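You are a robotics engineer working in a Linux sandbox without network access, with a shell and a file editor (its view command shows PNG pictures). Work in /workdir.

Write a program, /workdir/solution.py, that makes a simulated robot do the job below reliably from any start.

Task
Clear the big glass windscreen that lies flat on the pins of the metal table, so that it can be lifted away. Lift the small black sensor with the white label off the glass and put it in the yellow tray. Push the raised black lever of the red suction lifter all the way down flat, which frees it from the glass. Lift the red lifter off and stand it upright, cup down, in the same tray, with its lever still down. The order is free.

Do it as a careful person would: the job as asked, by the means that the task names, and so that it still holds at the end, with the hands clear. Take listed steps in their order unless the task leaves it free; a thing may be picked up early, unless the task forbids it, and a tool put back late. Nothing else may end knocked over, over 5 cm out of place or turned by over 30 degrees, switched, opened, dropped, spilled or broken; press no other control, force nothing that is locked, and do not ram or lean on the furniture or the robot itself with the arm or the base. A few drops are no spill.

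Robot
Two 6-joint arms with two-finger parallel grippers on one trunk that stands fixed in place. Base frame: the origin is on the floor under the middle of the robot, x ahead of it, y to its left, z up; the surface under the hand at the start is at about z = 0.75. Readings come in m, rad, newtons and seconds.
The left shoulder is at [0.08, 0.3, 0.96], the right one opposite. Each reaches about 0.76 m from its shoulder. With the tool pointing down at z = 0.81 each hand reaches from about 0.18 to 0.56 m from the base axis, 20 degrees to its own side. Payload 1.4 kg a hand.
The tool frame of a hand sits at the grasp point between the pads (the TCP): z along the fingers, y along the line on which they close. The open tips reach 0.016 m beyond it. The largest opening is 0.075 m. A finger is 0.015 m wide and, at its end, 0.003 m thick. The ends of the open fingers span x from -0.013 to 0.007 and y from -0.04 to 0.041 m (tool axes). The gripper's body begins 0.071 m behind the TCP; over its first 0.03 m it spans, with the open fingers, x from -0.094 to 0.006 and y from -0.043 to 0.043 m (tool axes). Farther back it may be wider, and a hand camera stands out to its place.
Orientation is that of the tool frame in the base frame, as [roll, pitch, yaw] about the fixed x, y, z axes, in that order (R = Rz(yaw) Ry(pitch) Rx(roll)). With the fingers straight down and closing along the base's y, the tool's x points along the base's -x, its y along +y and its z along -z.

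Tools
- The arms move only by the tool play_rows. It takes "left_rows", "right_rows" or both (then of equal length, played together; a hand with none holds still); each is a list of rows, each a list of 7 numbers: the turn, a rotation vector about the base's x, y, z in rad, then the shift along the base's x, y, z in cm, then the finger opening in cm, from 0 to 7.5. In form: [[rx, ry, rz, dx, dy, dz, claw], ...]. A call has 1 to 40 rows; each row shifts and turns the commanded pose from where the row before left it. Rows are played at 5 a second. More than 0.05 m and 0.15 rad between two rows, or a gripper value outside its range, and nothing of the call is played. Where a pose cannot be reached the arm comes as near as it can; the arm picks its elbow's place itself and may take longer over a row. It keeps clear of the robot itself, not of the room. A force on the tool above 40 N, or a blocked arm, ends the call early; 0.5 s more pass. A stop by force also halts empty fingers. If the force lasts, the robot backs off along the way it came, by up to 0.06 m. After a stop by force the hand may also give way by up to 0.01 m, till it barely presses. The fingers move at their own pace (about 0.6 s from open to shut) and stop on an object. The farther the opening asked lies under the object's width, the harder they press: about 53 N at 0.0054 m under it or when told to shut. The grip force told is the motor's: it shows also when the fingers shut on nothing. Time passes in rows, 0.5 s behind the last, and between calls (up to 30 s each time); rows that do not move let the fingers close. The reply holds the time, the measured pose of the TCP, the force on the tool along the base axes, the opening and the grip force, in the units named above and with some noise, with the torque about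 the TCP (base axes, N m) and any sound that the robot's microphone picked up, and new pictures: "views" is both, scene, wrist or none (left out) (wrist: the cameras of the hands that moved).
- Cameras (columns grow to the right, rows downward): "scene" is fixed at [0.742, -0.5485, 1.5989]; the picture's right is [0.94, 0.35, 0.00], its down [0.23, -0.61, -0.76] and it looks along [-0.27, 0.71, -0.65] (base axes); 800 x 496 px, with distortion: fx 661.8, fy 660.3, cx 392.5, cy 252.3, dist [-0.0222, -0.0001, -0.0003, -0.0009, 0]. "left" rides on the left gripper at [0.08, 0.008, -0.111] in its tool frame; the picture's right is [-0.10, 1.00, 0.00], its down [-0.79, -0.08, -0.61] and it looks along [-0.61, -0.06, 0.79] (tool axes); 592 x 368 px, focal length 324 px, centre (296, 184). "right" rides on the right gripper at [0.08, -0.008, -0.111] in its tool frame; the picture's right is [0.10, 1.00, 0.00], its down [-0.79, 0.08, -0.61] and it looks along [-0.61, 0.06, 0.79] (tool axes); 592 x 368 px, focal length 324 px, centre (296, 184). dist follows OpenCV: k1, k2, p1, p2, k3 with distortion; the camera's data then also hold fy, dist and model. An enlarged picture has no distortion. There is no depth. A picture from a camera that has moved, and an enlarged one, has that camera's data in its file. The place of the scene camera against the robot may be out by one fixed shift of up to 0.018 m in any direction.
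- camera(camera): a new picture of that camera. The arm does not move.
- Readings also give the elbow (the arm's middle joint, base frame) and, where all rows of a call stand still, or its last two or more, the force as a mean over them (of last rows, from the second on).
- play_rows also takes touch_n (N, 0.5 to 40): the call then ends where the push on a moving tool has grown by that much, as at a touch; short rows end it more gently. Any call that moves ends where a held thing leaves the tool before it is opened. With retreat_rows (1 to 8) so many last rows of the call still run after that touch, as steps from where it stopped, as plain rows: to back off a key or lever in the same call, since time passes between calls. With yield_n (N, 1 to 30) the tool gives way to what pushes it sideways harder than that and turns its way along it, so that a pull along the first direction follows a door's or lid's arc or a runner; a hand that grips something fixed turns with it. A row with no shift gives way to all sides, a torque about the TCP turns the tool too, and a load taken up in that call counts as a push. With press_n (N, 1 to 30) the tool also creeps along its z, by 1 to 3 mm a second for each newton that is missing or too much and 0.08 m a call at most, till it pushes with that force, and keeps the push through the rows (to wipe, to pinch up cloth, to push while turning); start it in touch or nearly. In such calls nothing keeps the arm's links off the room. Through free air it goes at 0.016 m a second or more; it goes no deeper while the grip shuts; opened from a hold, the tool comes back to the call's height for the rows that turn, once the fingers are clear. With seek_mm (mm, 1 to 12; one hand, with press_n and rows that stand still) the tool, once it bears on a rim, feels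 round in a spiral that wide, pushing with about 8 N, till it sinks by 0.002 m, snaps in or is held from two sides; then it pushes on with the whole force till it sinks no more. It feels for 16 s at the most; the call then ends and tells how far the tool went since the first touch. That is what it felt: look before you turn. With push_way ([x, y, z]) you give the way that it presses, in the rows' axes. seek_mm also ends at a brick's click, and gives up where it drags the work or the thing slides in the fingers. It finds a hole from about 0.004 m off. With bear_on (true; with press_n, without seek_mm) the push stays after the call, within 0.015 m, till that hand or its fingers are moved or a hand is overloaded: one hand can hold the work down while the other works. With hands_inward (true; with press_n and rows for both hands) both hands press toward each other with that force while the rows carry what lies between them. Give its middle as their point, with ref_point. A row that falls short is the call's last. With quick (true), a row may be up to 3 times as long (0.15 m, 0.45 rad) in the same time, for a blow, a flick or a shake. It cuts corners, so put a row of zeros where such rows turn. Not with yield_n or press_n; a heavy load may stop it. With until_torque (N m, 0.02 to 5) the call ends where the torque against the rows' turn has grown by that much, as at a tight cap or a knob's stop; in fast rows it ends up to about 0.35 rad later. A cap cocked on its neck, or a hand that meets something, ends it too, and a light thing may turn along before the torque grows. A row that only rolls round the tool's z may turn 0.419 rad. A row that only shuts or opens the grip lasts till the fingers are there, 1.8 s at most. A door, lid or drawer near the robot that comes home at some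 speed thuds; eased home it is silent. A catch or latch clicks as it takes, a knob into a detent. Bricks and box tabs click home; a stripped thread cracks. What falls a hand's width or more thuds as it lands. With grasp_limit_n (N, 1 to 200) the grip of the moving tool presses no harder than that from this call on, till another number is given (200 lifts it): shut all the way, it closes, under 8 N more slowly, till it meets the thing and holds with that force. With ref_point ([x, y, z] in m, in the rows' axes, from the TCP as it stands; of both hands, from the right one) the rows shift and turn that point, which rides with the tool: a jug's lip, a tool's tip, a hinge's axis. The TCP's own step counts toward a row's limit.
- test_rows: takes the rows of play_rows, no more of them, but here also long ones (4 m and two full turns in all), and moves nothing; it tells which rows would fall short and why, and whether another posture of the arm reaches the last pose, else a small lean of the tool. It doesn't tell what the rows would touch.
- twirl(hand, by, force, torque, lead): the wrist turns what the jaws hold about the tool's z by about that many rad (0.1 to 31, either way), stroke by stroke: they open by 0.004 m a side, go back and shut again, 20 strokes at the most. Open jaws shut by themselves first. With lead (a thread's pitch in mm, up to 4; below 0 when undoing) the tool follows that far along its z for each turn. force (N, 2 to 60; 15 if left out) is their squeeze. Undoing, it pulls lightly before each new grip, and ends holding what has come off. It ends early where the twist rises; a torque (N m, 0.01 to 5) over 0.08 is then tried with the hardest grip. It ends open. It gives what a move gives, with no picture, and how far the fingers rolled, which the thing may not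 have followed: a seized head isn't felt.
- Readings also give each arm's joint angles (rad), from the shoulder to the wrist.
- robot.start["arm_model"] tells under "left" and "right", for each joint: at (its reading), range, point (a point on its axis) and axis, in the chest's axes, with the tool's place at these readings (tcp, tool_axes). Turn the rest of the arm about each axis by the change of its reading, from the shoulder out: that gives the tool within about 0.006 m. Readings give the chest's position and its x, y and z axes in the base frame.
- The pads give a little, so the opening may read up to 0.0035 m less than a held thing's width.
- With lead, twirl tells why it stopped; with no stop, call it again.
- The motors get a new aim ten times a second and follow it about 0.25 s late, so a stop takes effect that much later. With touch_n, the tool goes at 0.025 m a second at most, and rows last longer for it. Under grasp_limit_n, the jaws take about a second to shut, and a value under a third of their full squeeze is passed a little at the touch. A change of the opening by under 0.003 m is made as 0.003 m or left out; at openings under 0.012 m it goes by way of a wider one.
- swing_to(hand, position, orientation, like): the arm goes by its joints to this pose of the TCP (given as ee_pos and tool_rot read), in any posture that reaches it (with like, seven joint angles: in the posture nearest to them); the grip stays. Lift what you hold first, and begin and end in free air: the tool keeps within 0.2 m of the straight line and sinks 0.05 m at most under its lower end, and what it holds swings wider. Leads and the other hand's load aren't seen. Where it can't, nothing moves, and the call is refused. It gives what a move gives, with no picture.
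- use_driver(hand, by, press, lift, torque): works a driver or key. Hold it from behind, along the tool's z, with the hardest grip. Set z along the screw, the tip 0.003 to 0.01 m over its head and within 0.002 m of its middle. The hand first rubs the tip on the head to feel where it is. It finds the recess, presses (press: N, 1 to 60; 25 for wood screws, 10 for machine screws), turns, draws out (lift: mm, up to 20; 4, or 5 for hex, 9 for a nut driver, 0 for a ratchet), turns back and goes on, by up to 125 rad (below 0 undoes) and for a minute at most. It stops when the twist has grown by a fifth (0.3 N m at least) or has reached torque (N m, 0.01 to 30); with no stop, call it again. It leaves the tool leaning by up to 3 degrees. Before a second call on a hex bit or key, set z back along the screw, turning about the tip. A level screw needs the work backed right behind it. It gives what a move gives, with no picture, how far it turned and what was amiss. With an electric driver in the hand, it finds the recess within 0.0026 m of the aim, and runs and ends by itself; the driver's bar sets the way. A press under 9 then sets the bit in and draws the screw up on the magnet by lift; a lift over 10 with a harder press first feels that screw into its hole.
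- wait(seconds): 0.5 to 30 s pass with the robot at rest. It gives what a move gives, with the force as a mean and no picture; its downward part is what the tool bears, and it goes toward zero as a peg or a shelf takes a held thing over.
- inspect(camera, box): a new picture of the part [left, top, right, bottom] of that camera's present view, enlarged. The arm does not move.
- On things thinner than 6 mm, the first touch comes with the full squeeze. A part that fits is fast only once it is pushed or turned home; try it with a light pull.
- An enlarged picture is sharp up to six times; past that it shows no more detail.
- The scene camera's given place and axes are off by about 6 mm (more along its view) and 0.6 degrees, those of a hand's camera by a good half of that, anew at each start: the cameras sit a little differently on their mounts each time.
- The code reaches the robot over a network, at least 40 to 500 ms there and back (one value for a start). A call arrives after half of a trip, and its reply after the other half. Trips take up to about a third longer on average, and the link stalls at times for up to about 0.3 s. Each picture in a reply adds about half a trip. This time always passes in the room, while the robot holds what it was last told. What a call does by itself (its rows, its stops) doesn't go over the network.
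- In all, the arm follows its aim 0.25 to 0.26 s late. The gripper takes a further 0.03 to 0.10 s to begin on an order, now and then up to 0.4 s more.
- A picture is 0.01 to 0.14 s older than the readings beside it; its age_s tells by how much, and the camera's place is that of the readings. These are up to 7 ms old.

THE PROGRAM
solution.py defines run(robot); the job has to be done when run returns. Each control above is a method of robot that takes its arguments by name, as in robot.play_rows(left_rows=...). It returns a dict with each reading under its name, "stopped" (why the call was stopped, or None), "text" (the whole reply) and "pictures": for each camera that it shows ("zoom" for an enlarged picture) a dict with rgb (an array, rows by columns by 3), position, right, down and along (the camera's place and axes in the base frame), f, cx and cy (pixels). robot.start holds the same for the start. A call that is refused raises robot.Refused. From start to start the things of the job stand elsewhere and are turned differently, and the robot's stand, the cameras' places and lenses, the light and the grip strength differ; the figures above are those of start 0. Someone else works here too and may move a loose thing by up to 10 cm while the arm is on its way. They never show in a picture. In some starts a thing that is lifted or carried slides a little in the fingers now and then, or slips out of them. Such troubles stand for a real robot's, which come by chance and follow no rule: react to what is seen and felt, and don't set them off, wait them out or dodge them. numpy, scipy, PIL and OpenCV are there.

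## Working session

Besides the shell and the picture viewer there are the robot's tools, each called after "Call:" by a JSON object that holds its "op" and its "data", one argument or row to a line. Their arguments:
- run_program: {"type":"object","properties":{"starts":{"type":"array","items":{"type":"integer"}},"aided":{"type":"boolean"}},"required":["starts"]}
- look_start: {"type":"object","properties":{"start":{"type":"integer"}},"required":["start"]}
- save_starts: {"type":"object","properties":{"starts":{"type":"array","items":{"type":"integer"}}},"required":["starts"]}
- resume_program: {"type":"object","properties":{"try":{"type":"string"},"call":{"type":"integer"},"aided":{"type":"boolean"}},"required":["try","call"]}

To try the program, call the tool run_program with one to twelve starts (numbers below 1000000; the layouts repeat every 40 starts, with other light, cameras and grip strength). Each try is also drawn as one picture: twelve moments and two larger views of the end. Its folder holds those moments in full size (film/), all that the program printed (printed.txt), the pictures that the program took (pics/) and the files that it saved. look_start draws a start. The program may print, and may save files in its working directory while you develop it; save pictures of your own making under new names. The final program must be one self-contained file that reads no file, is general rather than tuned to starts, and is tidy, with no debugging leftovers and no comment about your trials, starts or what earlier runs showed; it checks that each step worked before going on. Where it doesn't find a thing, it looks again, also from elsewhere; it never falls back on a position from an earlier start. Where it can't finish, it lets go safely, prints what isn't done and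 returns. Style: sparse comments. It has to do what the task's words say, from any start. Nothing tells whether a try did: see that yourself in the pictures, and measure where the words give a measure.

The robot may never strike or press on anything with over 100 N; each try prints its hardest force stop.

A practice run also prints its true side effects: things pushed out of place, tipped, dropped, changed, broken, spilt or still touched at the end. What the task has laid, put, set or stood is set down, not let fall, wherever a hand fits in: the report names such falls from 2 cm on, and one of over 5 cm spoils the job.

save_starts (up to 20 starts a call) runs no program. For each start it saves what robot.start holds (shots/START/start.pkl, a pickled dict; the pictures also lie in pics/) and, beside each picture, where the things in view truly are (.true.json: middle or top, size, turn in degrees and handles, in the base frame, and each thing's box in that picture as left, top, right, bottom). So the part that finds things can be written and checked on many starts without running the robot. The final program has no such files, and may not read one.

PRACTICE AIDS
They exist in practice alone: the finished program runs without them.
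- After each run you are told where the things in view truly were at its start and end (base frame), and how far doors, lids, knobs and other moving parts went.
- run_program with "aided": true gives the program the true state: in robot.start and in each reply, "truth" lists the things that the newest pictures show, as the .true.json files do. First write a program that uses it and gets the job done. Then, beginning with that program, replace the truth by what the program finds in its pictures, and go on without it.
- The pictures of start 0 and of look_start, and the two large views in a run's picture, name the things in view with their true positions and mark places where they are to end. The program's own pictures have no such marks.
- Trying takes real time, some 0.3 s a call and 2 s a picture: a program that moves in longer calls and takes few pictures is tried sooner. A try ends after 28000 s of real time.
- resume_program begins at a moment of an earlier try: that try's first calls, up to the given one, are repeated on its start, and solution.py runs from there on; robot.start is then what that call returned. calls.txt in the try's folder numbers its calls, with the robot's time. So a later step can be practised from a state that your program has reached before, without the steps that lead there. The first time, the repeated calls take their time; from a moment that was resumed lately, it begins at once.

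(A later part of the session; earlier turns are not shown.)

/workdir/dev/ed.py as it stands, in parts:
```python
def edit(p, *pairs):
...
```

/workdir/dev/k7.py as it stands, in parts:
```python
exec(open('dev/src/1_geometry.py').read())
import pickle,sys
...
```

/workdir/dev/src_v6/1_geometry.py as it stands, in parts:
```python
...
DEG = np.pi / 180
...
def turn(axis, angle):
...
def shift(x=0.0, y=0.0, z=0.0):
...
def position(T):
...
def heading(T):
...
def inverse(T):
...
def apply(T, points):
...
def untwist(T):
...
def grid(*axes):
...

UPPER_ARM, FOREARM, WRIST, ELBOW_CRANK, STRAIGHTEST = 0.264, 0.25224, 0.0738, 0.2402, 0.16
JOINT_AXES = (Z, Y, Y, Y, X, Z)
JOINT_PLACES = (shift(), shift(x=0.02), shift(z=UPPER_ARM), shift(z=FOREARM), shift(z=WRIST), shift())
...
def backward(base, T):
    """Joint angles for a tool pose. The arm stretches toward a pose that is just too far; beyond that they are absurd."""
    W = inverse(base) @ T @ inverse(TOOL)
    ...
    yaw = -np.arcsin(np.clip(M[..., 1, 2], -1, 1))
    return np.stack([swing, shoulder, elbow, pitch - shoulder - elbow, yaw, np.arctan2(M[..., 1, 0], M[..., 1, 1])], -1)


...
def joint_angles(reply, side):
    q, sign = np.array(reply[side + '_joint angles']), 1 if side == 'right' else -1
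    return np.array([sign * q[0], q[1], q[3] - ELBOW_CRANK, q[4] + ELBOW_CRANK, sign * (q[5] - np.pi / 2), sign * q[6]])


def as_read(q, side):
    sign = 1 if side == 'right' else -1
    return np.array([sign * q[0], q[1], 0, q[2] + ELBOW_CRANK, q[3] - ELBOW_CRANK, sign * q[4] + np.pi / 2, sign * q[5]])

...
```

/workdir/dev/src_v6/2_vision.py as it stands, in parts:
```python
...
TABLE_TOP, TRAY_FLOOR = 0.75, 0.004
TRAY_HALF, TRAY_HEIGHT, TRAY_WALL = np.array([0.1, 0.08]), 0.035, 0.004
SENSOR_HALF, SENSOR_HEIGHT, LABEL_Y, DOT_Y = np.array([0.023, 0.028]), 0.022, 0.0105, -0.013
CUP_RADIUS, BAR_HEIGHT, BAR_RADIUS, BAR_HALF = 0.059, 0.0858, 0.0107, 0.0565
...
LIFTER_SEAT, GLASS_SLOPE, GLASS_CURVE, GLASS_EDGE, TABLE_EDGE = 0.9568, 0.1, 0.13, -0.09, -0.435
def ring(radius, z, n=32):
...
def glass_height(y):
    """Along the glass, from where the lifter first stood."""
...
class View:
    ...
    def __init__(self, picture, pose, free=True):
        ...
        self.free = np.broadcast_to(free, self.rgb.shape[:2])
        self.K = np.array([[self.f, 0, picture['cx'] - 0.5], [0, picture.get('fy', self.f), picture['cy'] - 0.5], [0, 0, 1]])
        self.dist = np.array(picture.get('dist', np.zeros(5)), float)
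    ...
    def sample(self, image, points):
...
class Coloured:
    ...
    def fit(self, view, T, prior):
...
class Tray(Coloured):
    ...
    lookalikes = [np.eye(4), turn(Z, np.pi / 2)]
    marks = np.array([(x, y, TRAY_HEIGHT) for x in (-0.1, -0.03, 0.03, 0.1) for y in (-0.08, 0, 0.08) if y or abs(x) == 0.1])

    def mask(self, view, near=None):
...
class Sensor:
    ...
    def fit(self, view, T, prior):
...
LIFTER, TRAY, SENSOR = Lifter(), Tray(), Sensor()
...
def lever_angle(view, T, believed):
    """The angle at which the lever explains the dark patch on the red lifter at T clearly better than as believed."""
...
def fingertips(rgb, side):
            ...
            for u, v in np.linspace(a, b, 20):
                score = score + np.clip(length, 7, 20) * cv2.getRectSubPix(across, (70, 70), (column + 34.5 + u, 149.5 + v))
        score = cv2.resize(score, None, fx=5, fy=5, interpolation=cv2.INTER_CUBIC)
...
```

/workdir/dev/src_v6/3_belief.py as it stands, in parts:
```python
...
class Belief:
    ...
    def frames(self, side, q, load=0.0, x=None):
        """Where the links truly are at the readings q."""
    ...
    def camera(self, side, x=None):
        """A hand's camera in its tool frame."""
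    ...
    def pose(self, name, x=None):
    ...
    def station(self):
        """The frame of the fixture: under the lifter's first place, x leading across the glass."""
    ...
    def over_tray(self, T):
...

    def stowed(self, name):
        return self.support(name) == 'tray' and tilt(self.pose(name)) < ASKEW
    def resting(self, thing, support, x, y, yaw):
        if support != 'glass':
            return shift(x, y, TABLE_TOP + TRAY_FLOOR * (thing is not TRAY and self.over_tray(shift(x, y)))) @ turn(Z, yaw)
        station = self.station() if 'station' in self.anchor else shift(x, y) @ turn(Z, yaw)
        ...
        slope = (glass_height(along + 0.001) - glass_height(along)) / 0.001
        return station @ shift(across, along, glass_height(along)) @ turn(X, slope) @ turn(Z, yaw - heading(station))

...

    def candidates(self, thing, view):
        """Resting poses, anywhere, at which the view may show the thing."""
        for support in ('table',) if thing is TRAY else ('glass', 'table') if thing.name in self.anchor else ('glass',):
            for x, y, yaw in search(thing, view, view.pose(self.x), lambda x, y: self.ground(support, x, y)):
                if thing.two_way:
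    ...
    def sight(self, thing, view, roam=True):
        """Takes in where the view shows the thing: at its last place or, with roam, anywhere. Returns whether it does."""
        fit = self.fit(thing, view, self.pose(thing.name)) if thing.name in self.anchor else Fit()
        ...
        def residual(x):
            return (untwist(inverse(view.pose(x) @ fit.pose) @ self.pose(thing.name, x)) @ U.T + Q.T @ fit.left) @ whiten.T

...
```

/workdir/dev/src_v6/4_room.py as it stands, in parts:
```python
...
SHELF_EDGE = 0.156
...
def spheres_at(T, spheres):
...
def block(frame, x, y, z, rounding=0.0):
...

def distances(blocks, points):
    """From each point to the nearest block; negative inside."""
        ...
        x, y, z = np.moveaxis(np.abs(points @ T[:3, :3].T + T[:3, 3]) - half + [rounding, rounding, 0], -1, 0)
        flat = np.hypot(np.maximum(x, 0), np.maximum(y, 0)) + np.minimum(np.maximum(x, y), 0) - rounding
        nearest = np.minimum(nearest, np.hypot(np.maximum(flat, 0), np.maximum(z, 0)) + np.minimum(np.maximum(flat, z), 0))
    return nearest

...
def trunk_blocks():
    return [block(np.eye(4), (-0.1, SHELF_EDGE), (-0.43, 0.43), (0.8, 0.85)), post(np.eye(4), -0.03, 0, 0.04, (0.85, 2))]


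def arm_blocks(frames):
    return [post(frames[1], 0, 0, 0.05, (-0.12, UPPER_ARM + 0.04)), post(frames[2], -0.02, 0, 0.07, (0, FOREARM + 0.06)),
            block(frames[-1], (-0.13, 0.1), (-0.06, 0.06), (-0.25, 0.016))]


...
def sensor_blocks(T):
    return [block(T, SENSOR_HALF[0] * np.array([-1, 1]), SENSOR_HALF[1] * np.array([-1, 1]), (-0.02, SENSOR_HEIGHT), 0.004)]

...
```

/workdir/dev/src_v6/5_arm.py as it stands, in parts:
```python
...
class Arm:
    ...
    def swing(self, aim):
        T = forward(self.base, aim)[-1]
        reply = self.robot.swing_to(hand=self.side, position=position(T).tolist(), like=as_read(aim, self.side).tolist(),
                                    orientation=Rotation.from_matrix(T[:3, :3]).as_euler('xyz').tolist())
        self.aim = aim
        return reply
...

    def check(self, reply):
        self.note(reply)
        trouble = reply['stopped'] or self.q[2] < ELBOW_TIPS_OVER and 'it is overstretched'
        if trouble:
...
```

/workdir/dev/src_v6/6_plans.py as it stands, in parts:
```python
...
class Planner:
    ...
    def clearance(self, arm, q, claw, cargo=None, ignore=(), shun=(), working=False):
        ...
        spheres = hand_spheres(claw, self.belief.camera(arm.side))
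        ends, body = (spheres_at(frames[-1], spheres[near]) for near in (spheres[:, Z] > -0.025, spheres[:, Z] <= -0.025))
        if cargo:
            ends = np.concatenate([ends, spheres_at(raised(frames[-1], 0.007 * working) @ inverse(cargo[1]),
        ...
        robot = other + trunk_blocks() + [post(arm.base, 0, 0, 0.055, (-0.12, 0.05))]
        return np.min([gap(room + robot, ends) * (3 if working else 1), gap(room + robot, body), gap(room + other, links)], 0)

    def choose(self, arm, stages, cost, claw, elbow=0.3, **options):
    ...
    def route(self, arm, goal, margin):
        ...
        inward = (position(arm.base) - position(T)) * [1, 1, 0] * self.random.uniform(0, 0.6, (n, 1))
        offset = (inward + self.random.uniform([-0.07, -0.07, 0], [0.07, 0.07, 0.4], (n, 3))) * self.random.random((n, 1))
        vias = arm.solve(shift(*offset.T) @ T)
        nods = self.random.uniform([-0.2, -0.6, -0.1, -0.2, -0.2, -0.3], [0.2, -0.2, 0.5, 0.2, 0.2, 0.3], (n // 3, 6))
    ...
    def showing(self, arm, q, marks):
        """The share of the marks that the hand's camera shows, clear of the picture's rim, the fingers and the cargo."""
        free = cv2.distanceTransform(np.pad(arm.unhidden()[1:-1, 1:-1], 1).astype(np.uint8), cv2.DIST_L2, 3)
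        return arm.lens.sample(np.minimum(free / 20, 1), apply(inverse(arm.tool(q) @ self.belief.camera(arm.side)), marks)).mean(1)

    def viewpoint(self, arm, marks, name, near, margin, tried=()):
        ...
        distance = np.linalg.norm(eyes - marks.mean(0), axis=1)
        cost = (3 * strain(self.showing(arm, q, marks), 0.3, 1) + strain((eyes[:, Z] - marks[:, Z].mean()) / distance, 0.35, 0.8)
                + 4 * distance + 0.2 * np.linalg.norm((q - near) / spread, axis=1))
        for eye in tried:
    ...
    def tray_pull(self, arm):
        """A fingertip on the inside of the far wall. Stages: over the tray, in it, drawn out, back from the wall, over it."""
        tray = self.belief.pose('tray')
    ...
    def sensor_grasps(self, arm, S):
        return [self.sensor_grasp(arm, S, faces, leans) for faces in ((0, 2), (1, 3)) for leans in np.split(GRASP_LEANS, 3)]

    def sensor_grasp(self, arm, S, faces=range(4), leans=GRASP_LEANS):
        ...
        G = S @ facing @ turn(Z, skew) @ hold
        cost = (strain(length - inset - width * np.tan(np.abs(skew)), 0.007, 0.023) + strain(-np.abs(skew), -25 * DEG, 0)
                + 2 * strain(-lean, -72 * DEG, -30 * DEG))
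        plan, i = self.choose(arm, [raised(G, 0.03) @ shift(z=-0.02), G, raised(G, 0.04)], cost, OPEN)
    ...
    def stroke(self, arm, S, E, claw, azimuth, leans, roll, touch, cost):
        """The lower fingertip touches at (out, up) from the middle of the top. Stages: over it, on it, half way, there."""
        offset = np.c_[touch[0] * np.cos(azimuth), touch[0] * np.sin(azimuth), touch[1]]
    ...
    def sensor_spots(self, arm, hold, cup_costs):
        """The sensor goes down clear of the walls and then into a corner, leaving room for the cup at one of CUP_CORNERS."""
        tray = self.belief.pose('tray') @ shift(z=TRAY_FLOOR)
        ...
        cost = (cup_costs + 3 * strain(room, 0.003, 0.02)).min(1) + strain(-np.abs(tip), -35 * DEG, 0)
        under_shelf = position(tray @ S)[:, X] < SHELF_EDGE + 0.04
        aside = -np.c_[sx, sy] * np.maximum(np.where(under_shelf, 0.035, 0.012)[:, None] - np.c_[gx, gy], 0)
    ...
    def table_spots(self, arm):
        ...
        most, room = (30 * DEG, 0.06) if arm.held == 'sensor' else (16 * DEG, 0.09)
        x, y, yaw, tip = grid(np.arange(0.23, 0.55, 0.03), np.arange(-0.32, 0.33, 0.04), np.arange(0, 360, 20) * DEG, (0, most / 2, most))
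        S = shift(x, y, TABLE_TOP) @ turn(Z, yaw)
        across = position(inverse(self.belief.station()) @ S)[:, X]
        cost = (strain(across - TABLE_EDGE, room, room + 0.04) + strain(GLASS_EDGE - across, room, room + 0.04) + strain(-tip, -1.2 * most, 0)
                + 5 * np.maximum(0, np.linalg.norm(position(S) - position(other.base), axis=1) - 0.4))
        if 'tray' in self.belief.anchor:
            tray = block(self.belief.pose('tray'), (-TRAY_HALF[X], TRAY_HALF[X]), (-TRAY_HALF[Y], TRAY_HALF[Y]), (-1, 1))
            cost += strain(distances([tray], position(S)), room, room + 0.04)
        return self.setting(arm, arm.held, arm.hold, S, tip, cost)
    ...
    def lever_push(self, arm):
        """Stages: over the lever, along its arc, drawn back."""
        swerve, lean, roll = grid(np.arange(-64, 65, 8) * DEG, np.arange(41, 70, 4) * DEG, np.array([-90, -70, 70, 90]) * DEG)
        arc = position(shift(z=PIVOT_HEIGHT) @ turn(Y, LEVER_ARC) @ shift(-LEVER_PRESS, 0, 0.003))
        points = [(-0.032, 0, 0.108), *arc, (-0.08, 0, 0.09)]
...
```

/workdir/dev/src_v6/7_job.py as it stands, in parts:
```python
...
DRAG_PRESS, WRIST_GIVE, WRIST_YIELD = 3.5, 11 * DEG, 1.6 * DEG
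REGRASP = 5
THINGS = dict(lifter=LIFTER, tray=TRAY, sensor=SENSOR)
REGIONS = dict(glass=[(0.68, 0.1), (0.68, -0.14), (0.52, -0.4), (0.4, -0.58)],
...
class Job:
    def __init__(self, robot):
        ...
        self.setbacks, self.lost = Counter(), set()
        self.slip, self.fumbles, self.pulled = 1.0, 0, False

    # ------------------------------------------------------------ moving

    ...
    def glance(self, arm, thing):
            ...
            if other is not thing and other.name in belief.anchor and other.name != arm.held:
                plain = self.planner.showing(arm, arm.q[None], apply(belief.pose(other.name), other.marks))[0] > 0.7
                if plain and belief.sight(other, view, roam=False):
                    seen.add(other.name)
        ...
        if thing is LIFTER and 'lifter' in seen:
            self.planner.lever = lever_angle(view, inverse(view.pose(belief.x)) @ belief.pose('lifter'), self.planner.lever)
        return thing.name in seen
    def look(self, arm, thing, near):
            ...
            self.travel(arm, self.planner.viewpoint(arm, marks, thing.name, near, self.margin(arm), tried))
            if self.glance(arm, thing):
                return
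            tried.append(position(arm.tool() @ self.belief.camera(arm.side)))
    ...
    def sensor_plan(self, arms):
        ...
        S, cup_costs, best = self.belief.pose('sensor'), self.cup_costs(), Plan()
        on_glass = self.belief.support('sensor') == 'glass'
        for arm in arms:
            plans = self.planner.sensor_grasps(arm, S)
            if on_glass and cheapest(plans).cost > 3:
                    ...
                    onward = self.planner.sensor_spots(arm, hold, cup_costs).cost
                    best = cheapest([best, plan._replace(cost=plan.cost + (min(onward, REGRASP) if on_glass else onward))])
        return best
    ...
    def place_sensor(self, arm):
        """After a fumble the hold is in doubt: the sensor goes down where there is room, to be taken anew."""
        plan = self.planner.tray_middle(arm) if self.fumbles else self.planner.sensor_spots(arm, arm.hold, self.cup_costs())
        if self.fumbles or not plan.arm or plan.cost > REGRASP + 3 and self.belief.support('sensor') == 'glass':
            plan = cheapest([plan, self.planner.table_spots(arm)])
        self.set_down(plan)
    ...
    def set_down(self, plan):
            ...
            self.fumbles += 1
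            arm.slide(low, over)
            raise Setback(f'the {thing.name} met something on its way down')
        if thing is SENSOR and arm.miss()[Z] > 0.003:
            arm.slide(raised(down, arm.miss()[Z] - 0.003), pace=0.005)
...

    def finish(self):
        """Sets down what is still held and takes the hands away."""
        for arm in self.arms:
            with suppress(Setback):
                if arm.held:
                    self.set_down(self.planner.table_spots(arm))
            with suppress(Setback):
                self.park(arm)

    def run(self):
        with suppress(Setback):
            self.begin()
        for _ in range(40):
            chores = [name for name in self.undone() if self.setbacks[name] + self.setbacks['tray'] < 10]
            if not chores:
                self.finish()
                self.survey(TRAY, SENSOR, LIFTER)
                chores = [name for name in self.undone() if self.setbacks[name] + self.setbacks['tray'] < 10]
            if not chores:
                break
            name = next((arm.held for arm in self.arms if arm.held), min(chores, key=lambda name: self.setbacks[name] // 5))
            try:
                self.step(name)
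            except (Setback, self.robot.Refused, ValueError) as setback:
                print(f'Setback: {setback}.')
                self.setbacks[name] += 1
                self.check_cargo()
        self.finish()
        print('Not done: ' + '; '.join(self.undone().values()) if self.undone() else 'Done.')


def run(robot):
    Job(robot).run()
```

```bash
cd /workdir && cat > /tmp/e.py <<'E'
exec(open('dev/ed.py').read())
edit('1_geometry.py',
('''"""Joint angles for a tool pose. The arm stretches toward a pose that is just too far; beyond that they are absurd."""''',
 '''"""Joint angles for a tool pose. The arm stretches toward a pose just too far; beyond, they are out of range."""'''),
('''    return np.stack([swing, shoulder, elbow, pitch - shoulder - elbow, yaw, np.arctan2(M[..., 1, 0], M[..., 1, 1])], -1)''',
 '''    roll = np.arctan2(M[..., 1, 0], M[..., 1, 1])
    return np.stack([swing, shoulder, elbow, pitch - shoulder - elbow, yaw, roll], -1)'''),
('''    return np.array([sign * q[0], q[1], q[3] - ELBOW_CRANK, q[4] + ELBOW_CRANK, sign * (q[5] - np.pi / 2), sign * q[6]])''',
 '''    return ((q - READ_AT_ZERO) * [sign, 1, 1, 1, 1, sign, sign])[[0, 1, 3, 4, 5, 6]]'''),
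('''    return np.array([sign * q[0], q[1], 0, q[2] + ELBOW_CRANK, q[3] - ELBOW_CRANK, sign * q[4] + np.pi / 2, sign * q[5]])''',
 '''    return np.insert(q, 2, 0) * [sign, 1, 1, 1, 1, sign, sign] + READ_AT_ZERO'''),
('''UPPER_ARM, FOREARM, WRIST, ELBOW_CRANK, STRAIGHTEST = 0.264, 0.25224, 0.0738, 0.2402, 0.16
''','''UPPER_ARM, FOREARM, WRIST, STRAIGHTEST = 0.264, 0.25224, 0.0738, 0.16
READ_AT_ZERO = np.array([0, 0, 0, 0.2402, -0.2402, np.pi / 2, 0])
'''))
edit('2_vision.py',
('''        self.K = np.array([[self.f, 0, picture['cx'] - 0.5], [0, picture.get('fy', self.f), picture['cy'] - 0.5], [0, 0, 1]])''',
 '''        self.K = np.diag([self.f, picture.get('fy', self.f), 1])
        self.K[:2, 2] = picture['cx'] - 0.5, picture['cy'] - 0.5'''),
('''    marks = np.array([(x, y, TRAY_HEIGHT) for x in (-0.1, -0.03, 0.03, 0.1) for y in (-0.08, 0, 0.08) if y or abs(x) == 0.1])''',
 '''    marks = np.array([(x, y, TRAY_HEIGHT) for x in (-0.1, -0.03, 0.03, 0.1) for y in (-0.08, 0, 0.08)
                      if y or abs(x) == 0.1])'''),
('''                score = score + np.clip(length, 7, 20) * cv2.getRectSubPix(across, (70, 70), (column + 34.5 + u, 149.5 + v))''',
 '''                window = cv2.getRectSubPix(across, (70, 70), (column + 34.5 + u, 149.5 + v))
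                score = score + np.clip(length, 7, 20) * window'''))
edit('3_belief.py',
('''        return station @ shift(across, along, glass_height(along)) @ turn(X, slope) @ turn(Z, yaw - heading(station))''',
 '''        return station @ shift(across, along, glass_height(along)) @ turn(X, slope) @ turn(Z, yaw - heading(station))'''),
('''    def candidates(self, thing, view):
        """Resting poses, anywhere, at which the view may show the thing."""
        for support in ('table',) if thing is TRAY else ('glass', 'table') if thing.name in self.anchor else ('glass',):
''','''    def candidates(self, thing, view):
        """Resting poses, anywhere, at which the view may show the thing."""
        for support in self.supports(thing):
'''),
('''    def stowed(self, name):''','''    def supports(self, thing):
        return ('table',) if thing is TRAY else ('glass', 'table') if thing.name in self.anchor else ('glass',)

    def stowed(self, name):'''),
('''        """Takes in where the view shows the thing: at its last place or, with roam, anywhere. Returns whether it does."""''',
 '''        """Whether the view shows the thing, at its last place or, with roam, anywhere. Takes in what it shows."""'''),
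('''            return (untwist(inverse(view.pose(x) @ fit.pose) @ self.pose(thing.name, x)) @ U.T + Q.T @ fit.left) @ whiten.T''',
 '''            off = untwist(inverse(view.pose(x) @ fit.pose) @ self.pose(thing.name, x))
            return (off @ U.T + Q.T @ fit.left) @ whiten.T'''),
('''            return shift(x, y, TABLE_TOP + TRAY_FLOOR * (thing is not TRAY and self.over_tray(shift(x, y)))) @ turn(Z, yaw)''',
 '''            in_tray = thing is not TRAY and self.over_tray(shift(x, y))
            return shift(x, y, TABLE_TOP + TRAY_FLOOR * in_tray) @ turn(Z, yaw)'''))
edit('4_room.py',
('''        nearest = np.minimum(nearest, np.hypot(np.maximum(flat, 0), np.maximum(z, 0)) + np.minimum(np.maximum(flat, z), 0))
    return nearest''','''        nearest = np.minimum(nearest, beyond_corner(beyond_corner(x, y) - rounding, z))
    return nearest'''),
('''        flat = np.hypot(np.maximum(x, 0), np.maximum(y, 0)) + np.minimum(np.maximum(x, y), 0) - rounding
''',''),
('''def distances(blocks, points):''','''def beyond_corner(a, b):
    return np.hypot(np.maximum(a, 0), np.maximum(b, 0)) + np.minimum(np.maximum(a, b), 0)


def distances(blocks, points):'''),
('''    return [block(np.eye(4), (-0.1, SHELF_EDGE), (-0.43, 0.43), (0.8, 0.85)), post(np.eye(4), -0.03, 0, 0.04, (0.85, 2))]''',
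 '''    return [block(np.eye(4), (-0.1, SHELF_EDGE), (-0.43, 0.43), (0.8, 0.85)),
            post(np.eye(4), -0.03, 0, 0.04, (0.85, 2))]'''),
('''    return [post(frames[1], 0, 0, 0.05, (-0.12, UPPER_ARM + 0.04)), post(frames[2], -0.02, 0, 0.07, (0, FOREARM + 0.06)),
''','''    return [post(frames[1], 0, 0, 0.05, (-0.12, UPPER_ARM + 0.04)),
            post(frames[2], -0.02, 0, 0.07, (0, FOREARM + 0.06)),
'''),
('''    return [block(T, SENSOR_HALF[0] * np.array([-1, 1]), SENSOR_HALF[1] * np.array([-1, 1]), (-0.02, SENSOR_HEIGHT), 0.004)]''',
 '''    return [block(T, *np.outer(SENSOR_HALF, (-1, 1)), (-0.02, SENSOR_HEIGHT), 0.004)]'''))
edit('5_arm.py',
('''        reply = self.robot.swing_to(hand=self.side, position=position(T).tolist(), like=as_read(aim, self.side).tolist(),
                                    orientation=Rotation.from_matrix(T[:3, :3]).as_euler('xyz').tolist())''',
 '''        reply = self.robot.swing_to(hand=self.side, position=position(T).tolist(),
                                    orientation=Rotation.from_matrix(T[:3, :3]).as_euler('xyz').tolist(),
                                    like=as_read(aim, self.side).tolist())'''),
('''    def check(self, reply):
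''','''    def check(self, reply):
        """After a stop the arm holds its place, or draws back if its elbow is all but straight."""
'''))
edit('6_plans.py',
(('''        ends, body = (spheres_at''','''        if cargo:'''),'''        foremost = spheres[:, Z] > -0.025
        ends, body = spheres_at(frames[-1], spheres[foremost]), spheres_at(frames[-1], spheres[~foremost])
'''),
('''        return np.min([gap(room + robot, ends) * (3 if working else 1), gap(room + robot, body), gap(room + other, links)], 0)''',
 '''        return np.min([gap(room + robot, ends) * (3 if working else 1), gap(room + robot, body),
                       gap(room + other, links)], 0)'''),
('''        offset = (inward + self.random.uniform([-0.07, -0.07, 0], [0.07, 0.07, 0.4], (n, 3))) * self.random.random((n, 1))
        vias = arm.solve(shift(*offset.T) @ T)''',
 '''        offset = inward + self.random.uniform([-0.07, -0.07, 0], [0.07, 0.07, 0.4], (n, 3))
        vias = arm.solve(shift(*(offset * self.random.random((n, 1))).T) @ T)'''),
('''        """The share of the marks that the hand's camera shows, clear of the picture's rim, the fingers and the cargo."""''',
 '''        """The share of the marks that the hand's camera shows, clear of the picture's rim, fingers and cargo."""'''),
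('''        return arm.lens.sample(np.minimum(free / 20, 1), apply(inverse(arm.tool(q) @ self.belief.camera(arm.side)), marks)).mean(1)''',
 '''        camera = arm.tool(q) @ self.belief.camera(arm.side)
        return arm.lens.sample(np.minimum(free / 20, 1), apply(inverse(camera), marks)).mean(1)'''),
('''        cost = (3 * strain(self.showing(arm, q, marks), 0.3, 1) + strain((eyes[:, Z] - marks[:, Z].mean()) / distance, 0.35, 0.8)
''','''        steepness = (eyes[:, Z] - marks[:, Z].mean()) / distance
        cost = (3 * strain(self.showing(arm, q, marks), 0.3, 1) + strain(steepness, 0.35, 0.8)
'''),
('''        """A fingertip on the inside of the far wall. Stages: over the tray, in it, drawn out, back from the wall, over it."""''',
 '''        """A fingertip inside the far wall. Stages: over the tray, in it, drawn out, back from the wall, over it."""'''),
('''        return [self.sensor_grasp(arm, S, faces, leans) for faces in ((0, 2), (1, 3)) for leans in np.split(GRASP_LEANS, 3)]''',
 '''        return [self.sensor_grasp(arm, S, faces, leans)
                for faces in ((0, 2), (1, 3)) for leans in np.split(GRASP_LEANS, 3)]'''),
('''        cost = (strain(length - inset - width * np.tan(np.abs(skew)), 0.007, 0.023) + strain(-np.abs(skew), -25 * DEG, 0)
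                + 2 * strain(-lean, -72 * DEG, -30 * DEG))''',
 '''        cost = (strain(length - inset - width * np.tan(np.abs(skew)), 0.007, 0.023)
                + strain(-np.abs(skew), -25 * DEG, 0) + 2 * strain(-lean, -72 * DEG, -30 * DEG))'''),
('''        """The lower fingertip touches at (out, up) from the middle of the top. Stages: over it, on it, half way, there."""''',
 '''        """The lower fingertip touches at (out, up) from the top's middle. Stages: over it, on it, half way, there."""'''),
(('''        """The sensor goes down clear of the walls''','''        under_shelf ='''),
'''        """The sensor goes down clear of the walls and then into a corner, leaving the cup one of CUP_CORNERS."""
        tray = self.belief.pose('tray') @ shift(z=TRAY_FLOOR)
        sx, sy, gx, gy, quarter, askew, tip = grid(
            (-1, 1), (-1, 1), (0.002, 0.006, 0.011, 0.016), (0.003, 0.01, 0.016, 0.023, 0.035),
            np.arange(4) * np.pi / 2, np.array([-25, -12, 0, 12, 25]) * DEG, SENSOR_TIPS)
        turned = turn(Z, quarter + askew)
        reach = TRAY_HALF - TRAY_WALL - np.abs(turned[:, :2, :2]) @ SENSOR_HALF
        S = shift(sx * (reach[:, X] - gx), sy * (reach[:, Y] - gy)) @ turned
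        cups = CUP_CORNERS
        if self.belief.support('lifter') == 'tray':
            cups = position(inverse(tray) @ self.belief.pose('lifter'))[None, :2]
        room = distances(sensor_blocks(np.eye(4)), apply(inverse(S), np.c_[cups, np.zeros(len(cups))])) - CUP_RADIUS
        cost = (cup_costs + 3 * strain(room, 0.003, 0.02)).min(1) + strain(-np.abs(tip), -35 * DEG, 0)
'''),
(('''        x, y, yaw, tip = grid(np.arange(0.23''','''        if 'tray' in self.belief.anchor:'''),
'''        x, y, yaw, tip = grid(np.arange(0.23, 0.55, 0.03), np.arange(-0.32, 0.33, 0.04), np.arange(0, 360, 20) * DEG,
                              (0, most / 2, most))
        S = shift(x, y, TABLE_TOP) @ turn(Z, yaw)
        across = position(inverse(self.belief.station()) @ S)[:, X]
        cost = (strain(across - TABLE_EDGE, room, room + 0.04) + strain(GLASS_EDGE - across, room, room + 0.04)
                + strain(-tip, -1.2 * most, 0)
                + 5 * np.maximum(0, np.linalg.norm(position(S) - position(other.base), axis=1) - 0.4))
'''),
('''            tray = block(self.belief.pose('tray'), (-TRAY_HALF[X], TRAY_HALF[X]), (-TRAY_HALF[Y], TRAY_HALF[Y]), (-1, 1))''',
 '''            tray = block(self.belief.pose('tray'), *np.outer(TRAY_HALF, (-1, 1)), (-1, 1))'''),
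('''        swerve, lean, roll = grid(np.arange(-64, 65, 8) * DEG, np.arange(41, 70, 4) * DEG, np.array([-90, -70, 70, 90]) * DEG)''',
 '''        swerve, lean, roll = grid(np.arange(-64, 65, 8) * DEG, np.arange(41, 70, 4) * DEG,
                                  np.array([-90, -70, 70, 90]) * DEG)'''))
edit('7_job.py',
('''        self.slip, self.fumbles, self.pulled = 1.0, 0, False
''','''        self.slip, self.fumbles, self.pulled = 1.0, 0, False
        self.troubles = Setback, robot.Refused, ValueError
'''),
('''                plain = self.planner.showing(arm, arm.q[None], apply(belief.pose(other.name), other.marks))[0] > 0.7
                if plain and belief.sight(other, view, roam=False):''',
 '''                plain = self.planner.showing(arm, arm.q[None], apply(belief.pose(other.name), other.marks))[0] > 0.7
                if plain and belief.sight(other, view, roam=other is SENSOR):'''),
('''            self.planner.lever = lever_angle(view, inverse(view.pose(belief.x)) @ belief.pose('lifter'), self.planner.lever)''',
 '''            lifter = inverse(view.pose(belief.x)) @ belief.pose('lifter')
            self.planner.lever = lever_angle(view, lifter, self.planner.lever)'''),
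(('''        for support in ('table',) if thing is TRAY''','''                if self.glance(arm, thing):
                    self.seen'''),
'''        for support in self.belief.supports(thing):
            for x, y in REGIONS[support]:
                area = shift(x, y, LIFTER_SEAT if support == 'glass' else TABLE_TOP)
                marks = apply(area, ring(0.17 if thing is TRAY else 0.12, 0, 10))
                arm = busy[0] if busy else self.nearest(area)
                try:
                    self.travel(arm, self.planner.viewpoint(arm, marks, thing.name, self.facing(arm, area), 0.06))
                except Setback:
                    continue
'''),
('''                    best = cheapest([best, plan._replace(cost=plan.cost + (min(onward, REGRASP) if on_glass else onward))])''',
 '''                    best = cheapest([best, plan._replace(cost=plan.cost + min(onward, regrasp))])'''),
('''        on_glass = self.belief.support('sensor') == 'glass'
''','''        on_glass = self.belief.support('sensor') == 'glass'
        regrasp = REGRASP if on_glass else np.inf
'''),
('''        plan = self.planner.tray_middle(arm) if self.fumbles else self.planner.sensor_spots(arm, arm.hold, self.cup_costs())
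''','''        planner = self.planner
        plan = planner.tray_middle(arm) if self.fumbles else planner.sensor_spots(arm, arm.hold, self.cup_costs())
'''),
('''            plan = cheapest([plan, self.planner.table_spots(arm)])''','''            plan = cheapest([plan, planner.table_spots(arm)])'''),
('''            arm.slide(low, over)
            raise Setback''','''            arm.slide(low, over)
            self.survey(TRAY, SENSOR, LIFTER)
            raise Setback'''),
(('''    def finish(self):''','''def run(robot):'''),'''    def finish(self):
        """Sets down what is still held and takes the hands away."""
        for arm in 3 * self.arms:
            with suppress(*self.troubles):
                self.check_cargo()
                if arm.held:
                    self.set_down(self.planner.table_spots(arm))
            with suppress(*self.troubles):
                self.park(arm)

    def chores(self):
        """What is left to do and still worth trying, the most promising first."""
        names = [name for name in self.undone() if self.setbacks[name] + self.setbacks['tray'] < PATIENCE]
        held = [arm.held for arm in self.arms]
        return sorted(names, key=lambda name: (name not in held, 2 * self.setbacks[name] // PATIENCE))

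    def run(self):
        with suppress(*self.troubles):
            self.begin()
        for _ in range(4 * PATIENCE):
            if not self.chores():
                self.finish()
                self.survey(TRAY, SENSOR, LIFTER)
            if not self.chores():
                break
            name = self.chores()[0]
            try:
                self.step(name)
            except self.troubles as setback:
                print(f'Setback: {setback}.')
                self.setbacks[name] += 1
                self.check_cargo()
        self.finish()
        print('Not done: ' + '; '.join(self.undone().values()) + '.' if self.undone() else 'Done.')


'''),
('REGRASP = 5\n','REGRASP, PATIENCE = 5, 10\n'))
E
python3 /tmp/e.py && dev/build.sh && awk 'length>120{print FILENAME": "FNR": "$0}' dev/src/*.py
```

```text
1809 solution.py
```

Call:
{"op": "run_program", "data": {
  "starts": [55,56,57,58,59,60,61,62,63,64,65,66],
  "aided": true
}}

```text
start 55: the program ran to its end; ended at 319 s after 138 calls; force stops 0; side effects: none; picture: runs/037_start55/film.png
truly, at the start (base frame, m): rain sensor middle [0.72, -0.096, 0.985], turned 116.0 degrees; kit tray top [0.473, 0.181, 0.754], turned -43.0 degrees; red lifter lever middle [0.654, 0.156, 1.014], turned to 51.9 degrees (shut 0.0, open 52.0); suction lifter middle [0.67, 0.156, 1.005], turned -90.0 degrees; kit tray middle [0.473, 0.181, 0.767], turned -43.0 degrees; near stop roller middle [0.544, -0.14, 0.901], turned to 0.0 degrees (shut 0.0, open 360.0); far stop roller middle [0.544, -0.51, 0.901], turned to 0.0 degrees (shut 0.0, open 360.0); glass feeler middle [0.79, 0.47, 0.88], slid to 0.0108 (shut 0.0, open 0.025)
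truly, at the end (base frame, m): rain sensor middle [0.408, 0.206, 0.765], turned 158.0 degrees; kit tray top [0.474, 0.182, 0.754], turned -43.0 degrees; red lifter lever middle [0.479, 0.156, 0.791], turned to -0.0 degrees (shut 0.0, open 52.0); suction lifter middle [0.5, 0.172, 0.802], turned -52.0 degrees; far stop roller middle [0.544, -0.51, 0.901], turned to 0.0 degrees (shut 0.0, open 360.0)
truly, parts that move: red lifter lever turns from 0 (shut) to 52 (open) degrees: 51.9 at the start, -0 to 51.9 on the way, -0 at the end; near stop roller turns from 0 (shut) to 360 (open) degrees: 0 at the start, 0 to 0 on the way, 0 at the end; far stop roller turns from 0 (shut) to 360 (open) degrees: 0 at the start, 0 to 0 on the way, 0 at the end; glass feeler slides from 0 (shut) to 25 (open) mm: 10.8 at the start, 10.8 to 10.8 on the way, 10.8 at the end
Done.
calls 138 time 319.3 cpu 49

start 56: the program ran to its end; ended at 406 s after 162 calls; force stops 0; side effects: none; picture: runs/037_start56/film.png
truly, at the start (base frame, m): rain sensor middle [0.726, -0.014, 0.981], turned 70.0 degrees; kit tray top [0.411, 0.037, 0.754], turned -2.0 degrees; red lifter lever middle [0.654, 0.156, 1.014], turned to 51.9 degrees (shut 0.0, open 52.0); suction lifter middle [0.67, 0.156, 1.005], turned -90.0 degrees; near stop roller middle [0.544, -0.14, 0.901], turned to 0.0 degrees (shut 0.0, open 360.0); far stop roller middle [0.544, -0.51, 0.901], turned to 0.0 degrees (shut 0.0, open 360.0); kit tray middle [0.411, 0.037, 0.767], turned -2.0 degrees; glass feeler middle [0.79, 0.47, 0.88], slid to 0.0108 (shut 0.0, open 0.025)
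truly, at the end (base frame, m): rain sensor middle [0.353, 0.07, 0.765], turned -27.0 degrees; kit tray top [0.414, 0.036, 0.754], turned -2.0 degrees; red lifter lever middle [0.414, 0.036, 0.791], turned to -0.0 degrees (shut 0.0, open 52.0); suction lifter middle [0.44, 0.028, 0.802], turned -107.0 degrees; far stop roller middle [0.544, -0.51, 0.901], turned to 0.0 degrees (shut 0.0, open 360.0)
truly, parts that move: red lifter lever turns from 0 (shut) to 52 (open) degrees: 51.9 at the start, -0 to 51.9 on the way, -0 at the end; near stop roller turns from 0 (shut) to 360 (open) degrees: 0 at the start, 0 to 0 on the way, 0 at the end; far stop roller turns from 0 (shut) to 360 (open) degrees: 0 at the start, 0 to 0 on the way, 0 at the end; glass feeler slides from 0 (shut) to 25 (open) mm: 10.8 at the start, 10.8 to 10.8 on the way, 10.8 at the end
Done.
calls 162 time 405.3 cpu 70

start 57: the program ran to its end; ended at 267 s after 120 calls; force stops 0; side effects: none; picture: runs/037_start57/film.png
truly, at the start (base frame, m): rain sensor middle [0.461, -0.607, 0.983], turned 92.0 degrees; kit tray top [0.217, -0.251, 0.754], turned 152.0 degrees; red lifter lever middle [0.538, -0.388, 1.014], turned to 51.9 degrees (shut 0.0, open 52.0); suction lifter middle [0.548, -0.399, 1.005], turned -135.0 degrees; near stop roller middle [0.25, -0.519, 0.901], turned to 0.0 degrees (shut 0.0, open 360.0); kit tray middle [0.217, -0.251, 0.767], turned 152.0 degrees
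truly, at the end (base frame, m): rain sensor middle [0.216, -0.201, 0.765], turned 86.0 degrees; red lifter lever middle [0.266, -0.258, 0.791], turned to -0.0 degrees (shut 0.0, open 52.0); suction lifter middle [0.265, -0.285, 0.802], turned 179.0 degrees; near stop roller middle [0.25, -0.519, 0.901], turned to 0.0 degrees (shut 0.0, open 360.0); black-edged windscreen middle [0.519, -0.934, 0.937], turned 135.0 degrees
truly, parts that move: red lifter lever turns from 0 (shut) to 52 (open) degrees: 51.9 at the start, 0 to 51.9 on the way, -0 at the end; near stop roller turns from 0 (shut) to 360 (open) degrees: 0 at the start, 0 to 0 on the way, 0 at the end; glass feeler slides from 0 (shut) to 25 (open) mm: 10.8 at the start, 10.8 to 10.8 on the way, 10.8 at the end
Done.
calls 120 time 266.6 cpu 33

start 58: the program ran to its end; ended at 284 s after 126 calls; force stops 0; side effects: none; picture: runs/037_start58/film.png
truly, at the start (base frame, m): rain sensor middle [0.665, -0.066, 0.984], turned -28.0 degrees; kit tray top [0.364, -0.087, 0.754], turned -93.0 degrees; red lifter lever middle [0.654, 0.156, 1.014], turned to 51.9 degrees (shut 0.0, open 52.0); suction lifter middle [0.67, 0.156, 1.005], turned -90.0 degrees; near stop roller middle [0.544, -0.14, 0.901], turned to 0.0 degrees (shut 0.0, open 360.0); kit tray middle [0.364, -0.087, 0.767], turned -93.0 degrees; far stop roller middle [0.544, -0.51, 0.901], turned to 0.0 degrees (shut 0.0, open 360.0); glass feeler middle [0.79, 0.47, 0.88], slid to 0.0108 (shut 0.0, open 0.025)
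truly, at the end (base frame, m): rain sensor middle [0.332, -0.154, 0.765], turned 87.0 degrees; kit tray top [0.365, -0.09, 0.754], turned -93.0 degrees; red lifter lever middle [0.344, -0.068, 0.791], turned to -0.0 degrees (shut 0.0, open 52.0); suction lifter middle [0.371, -0.066, 0.802], turned -86.0 degrees; far stop roller middle [0.544, -0.51, 0.901], turned to 0.0 degrees (shut 0.0, open 360.0)
truly, parts that move: red lifter lever turns from 0 (shut) to 52 (open) degrees: 51.9 at the start, 0 to 51.9 on the way, -0 at the end; near stop roller turns from 0 (shut) to 360 (open) degrees: 0 at the start, 0 to 0 on the way, 0 at the end; far stop roller turns from 0 (shut) to 360 (open) degrees: 0 at the start, 0 to 0 on the way, 0 at the end; glass feeler slides from 0 (shut) to 25 (open) mm: 10.8 at the start, 10.8 to 10.8 on the way, 10.8 at the end
Done.
calls 126 time 283.9 cpu 28

start 59: the program ran to its end; ended at 401 s after 156 calls; force stops 0; side effects: none; picture: runs/037_start59/film.png
truly, at the start (base frame, m): rain sensor middle [0.748, -0.179, 0.982], turned 18.0 degrees; kit tray top [0.32, -0.093, 0.754], turned -112.0 degrees; red lifter lever middle [0.604, 0.006, 1.014], turned to 51.9 degrees (shut 0.0, open 52.0); suction lifter middle [0.62, 0.006, 1.005], turned -90.0 degrees; near stop roller middle [0.494, -0.29, 0.901], turned to 0.0 degrees (shut 0.0, open 360.0); kit tray middle [0.32, -0.093, 0.767], turned -112.0 degrees; glass feeler middle [0.74, 0.32, 0.88], slid to 0.0108 (shut 0.0, open 0.025); far stop roller middle [0.494, -0.66, 0.901], turned to 0.0 degrees (shut 0.0, open 360.0)
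truly, at the end (base frame, m): rain sensor middle [0.315, -0.029, 0.765], turned 94.0 degrees; kit tray top [0.321, -0.094, 0.754], turned -111.0 degrees; red lifter lever middle [0.297, -0.12, 0.791], turned to -0.0 degrees (shut 0.0, open 52.0); suction lifter middle [0.323, -0.125, 0.802], turned -101.0 degrees; far stop roller middle [0.494, -0.66, 0.901], turned to 0.0 degrees (shut 0.0, open 360.0); near stop roller middle [0.494, -0.29, 0.901], turned to 0.0 degrees (shut 0.0, open 360.0)
truly, parts that move: red lifter lever turns from 0 (shut) to 52 (open) degrees: 51.9 at the start, 0 to 51.9 on the way, -0 at the end; near stop roller turns from 0 (shut) to 360 (open) degrees: 0 at the start, 0 to 0 on the way, 0 at the end; glass feeler slides from 0 (shut) to 25 (open) mm: 10.8 at the start, 10.8 to 10.8 on the way, 10.8 at the end; far stop roller turns from 0 (shut) to 360 (open) degrees: 0 at the start, 0 to 0 on the way, 0 at the end
Done.
calls 156 time 400.2 cpu 60

start 60: the program ran to its end; ended at 396 s after 138 calls; force stops 0; side effects: none; picture: runs/037_start60/film.png
truly, at the start (base frame, m): rain sensor middle [0.694, -0.126, 0.978], turned 102.0 degrees; kit tray top [0.298, -0.07, 0.754], turned -109.0 degrees; red lifter lever middle [0.604, 0.006, 1.014], turned to 51.9 degrees (shut 0.0, open 52.0); suction lifter middle [0.62, 0.006, 1.005], turned -90.0 degrees; near stop roller middle [0.494, -0.29, 0.901], turned to 0.0 degrees (shut 0.0, open 360.0); kit tray middle [0.298, -0.07, 0.767], turned -109.0 degrees; glass feeler middle [0.74, 0.32, 0.88], slid to 0.0108 (shut 0.0, open 0.025)
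truly, at the end (base frame, m): rain sensor middle [0.28, -0.002, 0.765], turned -176.0 degrees; kit tray top [0.299, -0.072, 0.754], turned -109.0 degrees; red lifter lever middle [0.29, -0.082, 0.791], turned to -0.0 degrees (shut 0.0, open 52.0); suction lifter middle [0.305, -0.105, 0.802], turned -148.0 degrees; far stop roller middle [0.494, -0.66, 0.901], turned to 0.0 degrees (shut 0.0, open 360.0); near stop roller middle [0.494, -0.29, 0.901], turned to 0.0 degrees (shut 0.0, open 360.0)
truly, parts that move: red lifter lever turns from 0 (shut) to 52 (open) degrees: 51.9 at the start, 0 to 51.9 on the way, -0 at the end; near stop roller turns from 0 (shut) to 360 (open) degrees: 0 at the start, 0 to 0 on the way, 0 at the end; glass feeler slides from 0 (shut) to 25 (open) mm: 10.8 at the start, 10.8 to 10.8 on the way, 10.8 at the end; far stop roller turns from 0 (shut) to 360 (open) degrees: 0 at the start, 0 to 0 on the way, 0 at the end
Done.
calls 138 time 394.9 cpu 67

start 61: the program ran to its end; ended at 270 s after 117 calls; force stops 0; side effects: none; picture: runs/037_start61/film.png
truly, at the start (base frame, m): rain sensor middle [0.665, -0.111, 0.983], turned -140.0 degrees; kit tray top [0.391, -0.076, 0.754], turned 140.0 degrees; red lifter lever middle [0.704, 0.106, 1.014], turned to 51.9 degrees (shut 0.0, open 52.0); suction lifter middle [0.72, 0.106, 1.005], turned -90.0 degrees; near stop roller middle [0.594, -0.19, 0.901], turned to 0.0 degrees (shut 0.0, open 360.0); kit tray middle [0.391, -0.076, 0.767], turned 140.0 degrees; far stop roller middle [0.594, -0.56, 0.901], turned to 0.0 degrees (shut 0.0, open 360.0)
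truly, at the end (base frame, m): rain sensor middle [0.368, -0.023, 0.765], turned -67.0 degrees; kit tray top [0.392, -0.079, 0.754], turned 140.0 degrees; red lifter lever middle [0.403, -0.081, 0.791], turned to -0.0 degrees (shut 0.0, open 52.0); suction lifter middle [0.41, -0.107, 0.802], turned -166.0 degrees; far stop roller middle [0.594, -0.56, 0.901], turned to 0.0 degrees (shut 0.0, open 360.0)
truly, parts that move: red lifter lever turns from 0 (shut) to 52 (open) degrees: 51.9 at the start, -0 to 51.9 on the way, -0 at the end; near stop roller turns from 0 (shut) to 360 (open) degrees: 0 at the start, 0 to 0 on the way, 0 at the end; far stop roller turns from 0 (shut) to 360 (open) degrees: 0 at the start, 0 to 0 on the way, 0 at the end; glass feeler slides from 0 (shut) to 25 (open) mm: 10.8 at the start, 10.8 to 10.8 on the way, 10.8 at the end
Done.
calls 117 time 269.7 cpu 17

start 62: the program ran to its end; ended at 253 s after 122 calls; force stops 0; side effects: none; picture: runs/037_start62/film.png
truly, at the start (base frame, m): rain sensor middle [0.622, -0.155, 0.983], turned -171.0 degrees; kit tray top [0.408, -0.145, 0.754], turned 167.0 degrees; red lifter lever middle [0.654, 0.056, 1.014], turned to 51.9 degrees (shut 0.0, open 52.0); suction lifter middle [0.67, 0.056, 1.005], turned -90.0 degrees; near stop roller middle [0.544, -0.24, 0.901], turned to 0.0 degrees (shut 0.0, open 360.0); kit tray middle [0.408, -0.145, 0.767], turned 167.0 degrees; far stop roller middle [0.544, -0.61, 0.901], turned to 0.0 degrees (shut 0.0, open 360.0)
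truly, at the end (base frame, m): rain sensor middle [0.345, -0.097, 0.765], turned 167.0 degrees; kit tray top [0.408, -0.145, 0.754], turned 167.0 degrees; red lifter lever middle [0.406, -0.151, 0.791], turned to -0.0 degrees (shut 0.0, open 52.0); suction lifter middle [0.433, -0.153, 0.802], turned -94.0 degrees; far stop roller middle [0.544, -0.61, 0.901], turned to 0.0 degrees (shut 0.0, open 360.0)
truly, parts that move: red lifter lever turns from 0 (shut) to 52 (open) degrees: 51.9 at the start, -0 to 51.9 on the way, -0 at the end; near stop roller turns from 0 (shut) to 360 (open) degrees: 0 at the start, 0 to 0 on the way, 0 at the end; far stop roller turns from 0 (shut) to 360 (open) degrees: 0 at the start, 0 to 0 on the way, 0 at the end; glass feeler slides from 0 (shut) to 25 (open) mm: 10.8 at the start, 10.8 to 10.8 on the way, 10.8 at the end
Done.
calls 122 time 253.1 cpu 17

start 63: the program ran to its end; ended at 371 s after 156 calls; force stops 0; side effects: none; picture: runs/037_start63/film.png
truly, at the start (base frame, m): rain sensor middle [0.695, -0.133, 0.984], turned -78.0 degrees; kit tray top [0.333, -0.101, 0.754], turned -4.0 degrees; red lifter lever middle [0.604, 0.106, 1.014], turned to 51.9 degrees (shut 0.0, open 52.0); suction lifter middle [0.62, 0.106, 1.005], turned -90.0 degrees; near stop roller middle [0.494, -0.19, 0.901], turned to 0.0 degrees (shut 0.0, open 360.0); kit tray middle [0.333, -0.101, 0.767], turned -4.0 degrees; far stop roller middle [0.494, -0.56, 0.901], turned to 0.0 degrees (shut 0.0, open 360.0)
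truly, at the end (base frame, m): rain sensor middle [0.268, -0.12, 0.765], turned 20.0 degrees; kit tray top [0.333, -0.101, 0.754], turned -5.0 degrees; red lifter lever middle [0.332, -0.105, 0.791], turned to -0.0 degrees (shut 0.0, open 52.0); suction lifter middle [0.358, -0.099, 0.802], turned -78.0 degrees; far stop roller middle [0.494, -0.56, 0.901], turned to 0.0 degrees (shut 0.0, open 360.0)
truly, parts that move: red lifter lever turns from 0 (shut) to 52 (open) degrees: 51.9 at the start, -0 to 51.9 on the way, -0 at the end; near stop roller turns from 0 (shut) to 360 (open) degrees: 0 at the start, 0 to 0 on the way, 0 at the end; far stop roller turns from 0 (shut) to 360 (open) degrees: 0 at the start, 0 to 0 on the way, 0 at the end; glass feeler slides from 0 (shut) to 25 (open) mm: 10.8 at the start, 10.8 to 10.8 on the way, 10.8 at the end
Done.
calls 156 time 370.5 cpu 49

start 64: the program ran to its end; ended at 305 s after 145 calls; force stops 0; side effects: none; picture: runs/037_start64/film.png
truly, at the start (base frame, m): rain sensor middle [0.471, -0.527, 0.979], turned 112.0 degrees; kit tray top [0.267, -0.19, 0.754], turned -145.0 degrees; red lifter lever middle [0.538, -0.388, 1.014], turned to 51.9 degrees (shut 0.0, open 52.0); suction lifter middle [0.548, -0.399, 1.005], turned -135.0 degrees; near stop roller middle [0.25, -0.519, 0.901], turned to 0.0 degrees (shut 0.0, open 360.0); kit tray middle [0.267, -0.19, 0.767], turned -145.0 degrees
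truly, at the end (base frame, m): rain sensor middle [0.317, -0.142, 0.765], turned -146.0 degrees; suction lifter middle [0.247, -0.205, 0.802], turned -142.0 degrees; near stop roller middle [0.25, -0.519, 0.901], turned to 0.0 degrees (shut 0.0, open 360.0); black-edged windscreen middle [0.519, -0.934, 0.937], turned 135.0 degrees
truly, parts that move: red lifter lever turns from 0 (shut) to 52 (open) degrees: 51.9 at the start, 0 to 51.9 on the way, -0 at the end; near stop roller turns from 0 (shut) to 360 (open) degrees: 0 at the start, 0 to 0 on the way, 0 at the end; glass feeler slides from 0 (shut) to 25 (open) mm: 10.8 at the start, 10.8 to 10.8 on the way, 10.8 at the end
Done.
calls 145 time 305.3 cpu 33

start 65: the program ran to its end; ended at 273 s after 126 calls; force stops 0; side effects: none; picture: runs/037_start65/film.png
truly, at the start (base frame, m): rain sensor middle [0.628, -0.148, 0.985], turned -12.0 degrees; kit tray top [0.444, 0.148, 0.754], turned 170.0 degrees; red lifter lever middle [0.654, 0.106, 1.014], turned to 51.9 degrees (shut 0.0, open 52.0); suction lifter middle [0.67, 0.106, 1.005], turned -90.0 degrees; near stop roller middle [0.544, -0.19, 0.901], turned to 0.0 degrees (shut 0.0, open 360.0); kit tray middle [0.444, 0.148, 0.767], turned 170.0 degrees; far stop roller middle [0.544, -0.56, 0.901], turned to 0.0 degrees (shut 0.0, open 360.0)
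truly, at the end (base frame, m): rain sensor middle [0.372, 0.129, 0.765], turned -14.0 degrees; kit tray top [0.443, 0.148, 0.754], turned 169.0 degrees; red lifter lever middle [0.451, 0.152, 0.791], turned to -0.0 degrees (shut 0.0, open 52.0); suction lifter middle [0.478, 0.148, 0.802], turned -100.0 degrees; far stop roller middle [0.544, -0.56, 0.901], turned to 0.0 degrees (shut 0.0, open 360.0)
truly, parts that move: red lifter lever turns from 0 (shut) to 52 (open) degrees: 51.9 at the start, -0 to 51.9 on the way, -0 at the end; near stop roller turns from 0 (shut) to 360 (open) degrees: 0 at the start, 0 to 0 on the way, 0 at the end; far stop roller turns from 0 (shut) to 360 (open) degrees: 0 at the start, 0 to 0 on the way, 0 at the end; glass feeler slides from 0 (shut) to 25 (open) mm: 10.8 at the start, 10.8 to 10.8 on the way, 10.8 at the end
Done.
calls 126 time 272.5 cpu 21

start 66: the program ran to its end; ended at 385 s after 136 calls; force stops 0; side effects: none; picture: runs/037_start66/film.png
truly, at the start (base frame, m): rain sensor middle [0.712, -0.084, 0.982], turned 7.0 degrees; kit tray top [0.336, 0.139, 0.754], turned 160.0 degrees; red lifter lever middle [0.604, 0.106, 1.014], turned to 51.9 degrees (shut 0.0, open 52.0); suction lifter middle [0.62, 0.106, 1.005], turned -90.0 degrees; near stop roller middle [0.494, -0.19, 0.901], turned to 0.0 degrees (shut 0.0, open 360.0); kit tray middle [0.336, 0.139, 0.767], turned 160.0 degrees
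truly, at the end (base frame, m): rain sensor middle [0.392, 0.096, 0.765], turned -20.0 degrees; kit tray top [0.34, 0.139, 0.754], turned 160.0 degrees; red lifter lever middle [0.296, 0.143, 0.791], turned to -0.0 degrees (shut 0.0, open 52.0); suction lifter middle [0.322, 0.149, 0.802], turned -77.0 degrees
truly, parts that move: red lifter lever turns from 0 (shut) to 52 (open) degrees: 51.9 at the start, -0 to 51.9 on the way, -0 at the end; near stop roller turns from 0 (shut) to 360 (open) degrees: 0 at the start, 0 to 0 on the way, 0 at the end; glass feeler slides from 0 (shut) to 25 (open) mm: 10.8 at the start, 10.8 to 10.8 on the way, 10.8 at the end
Done.
calls 136 time 384.4 cpu 61
```

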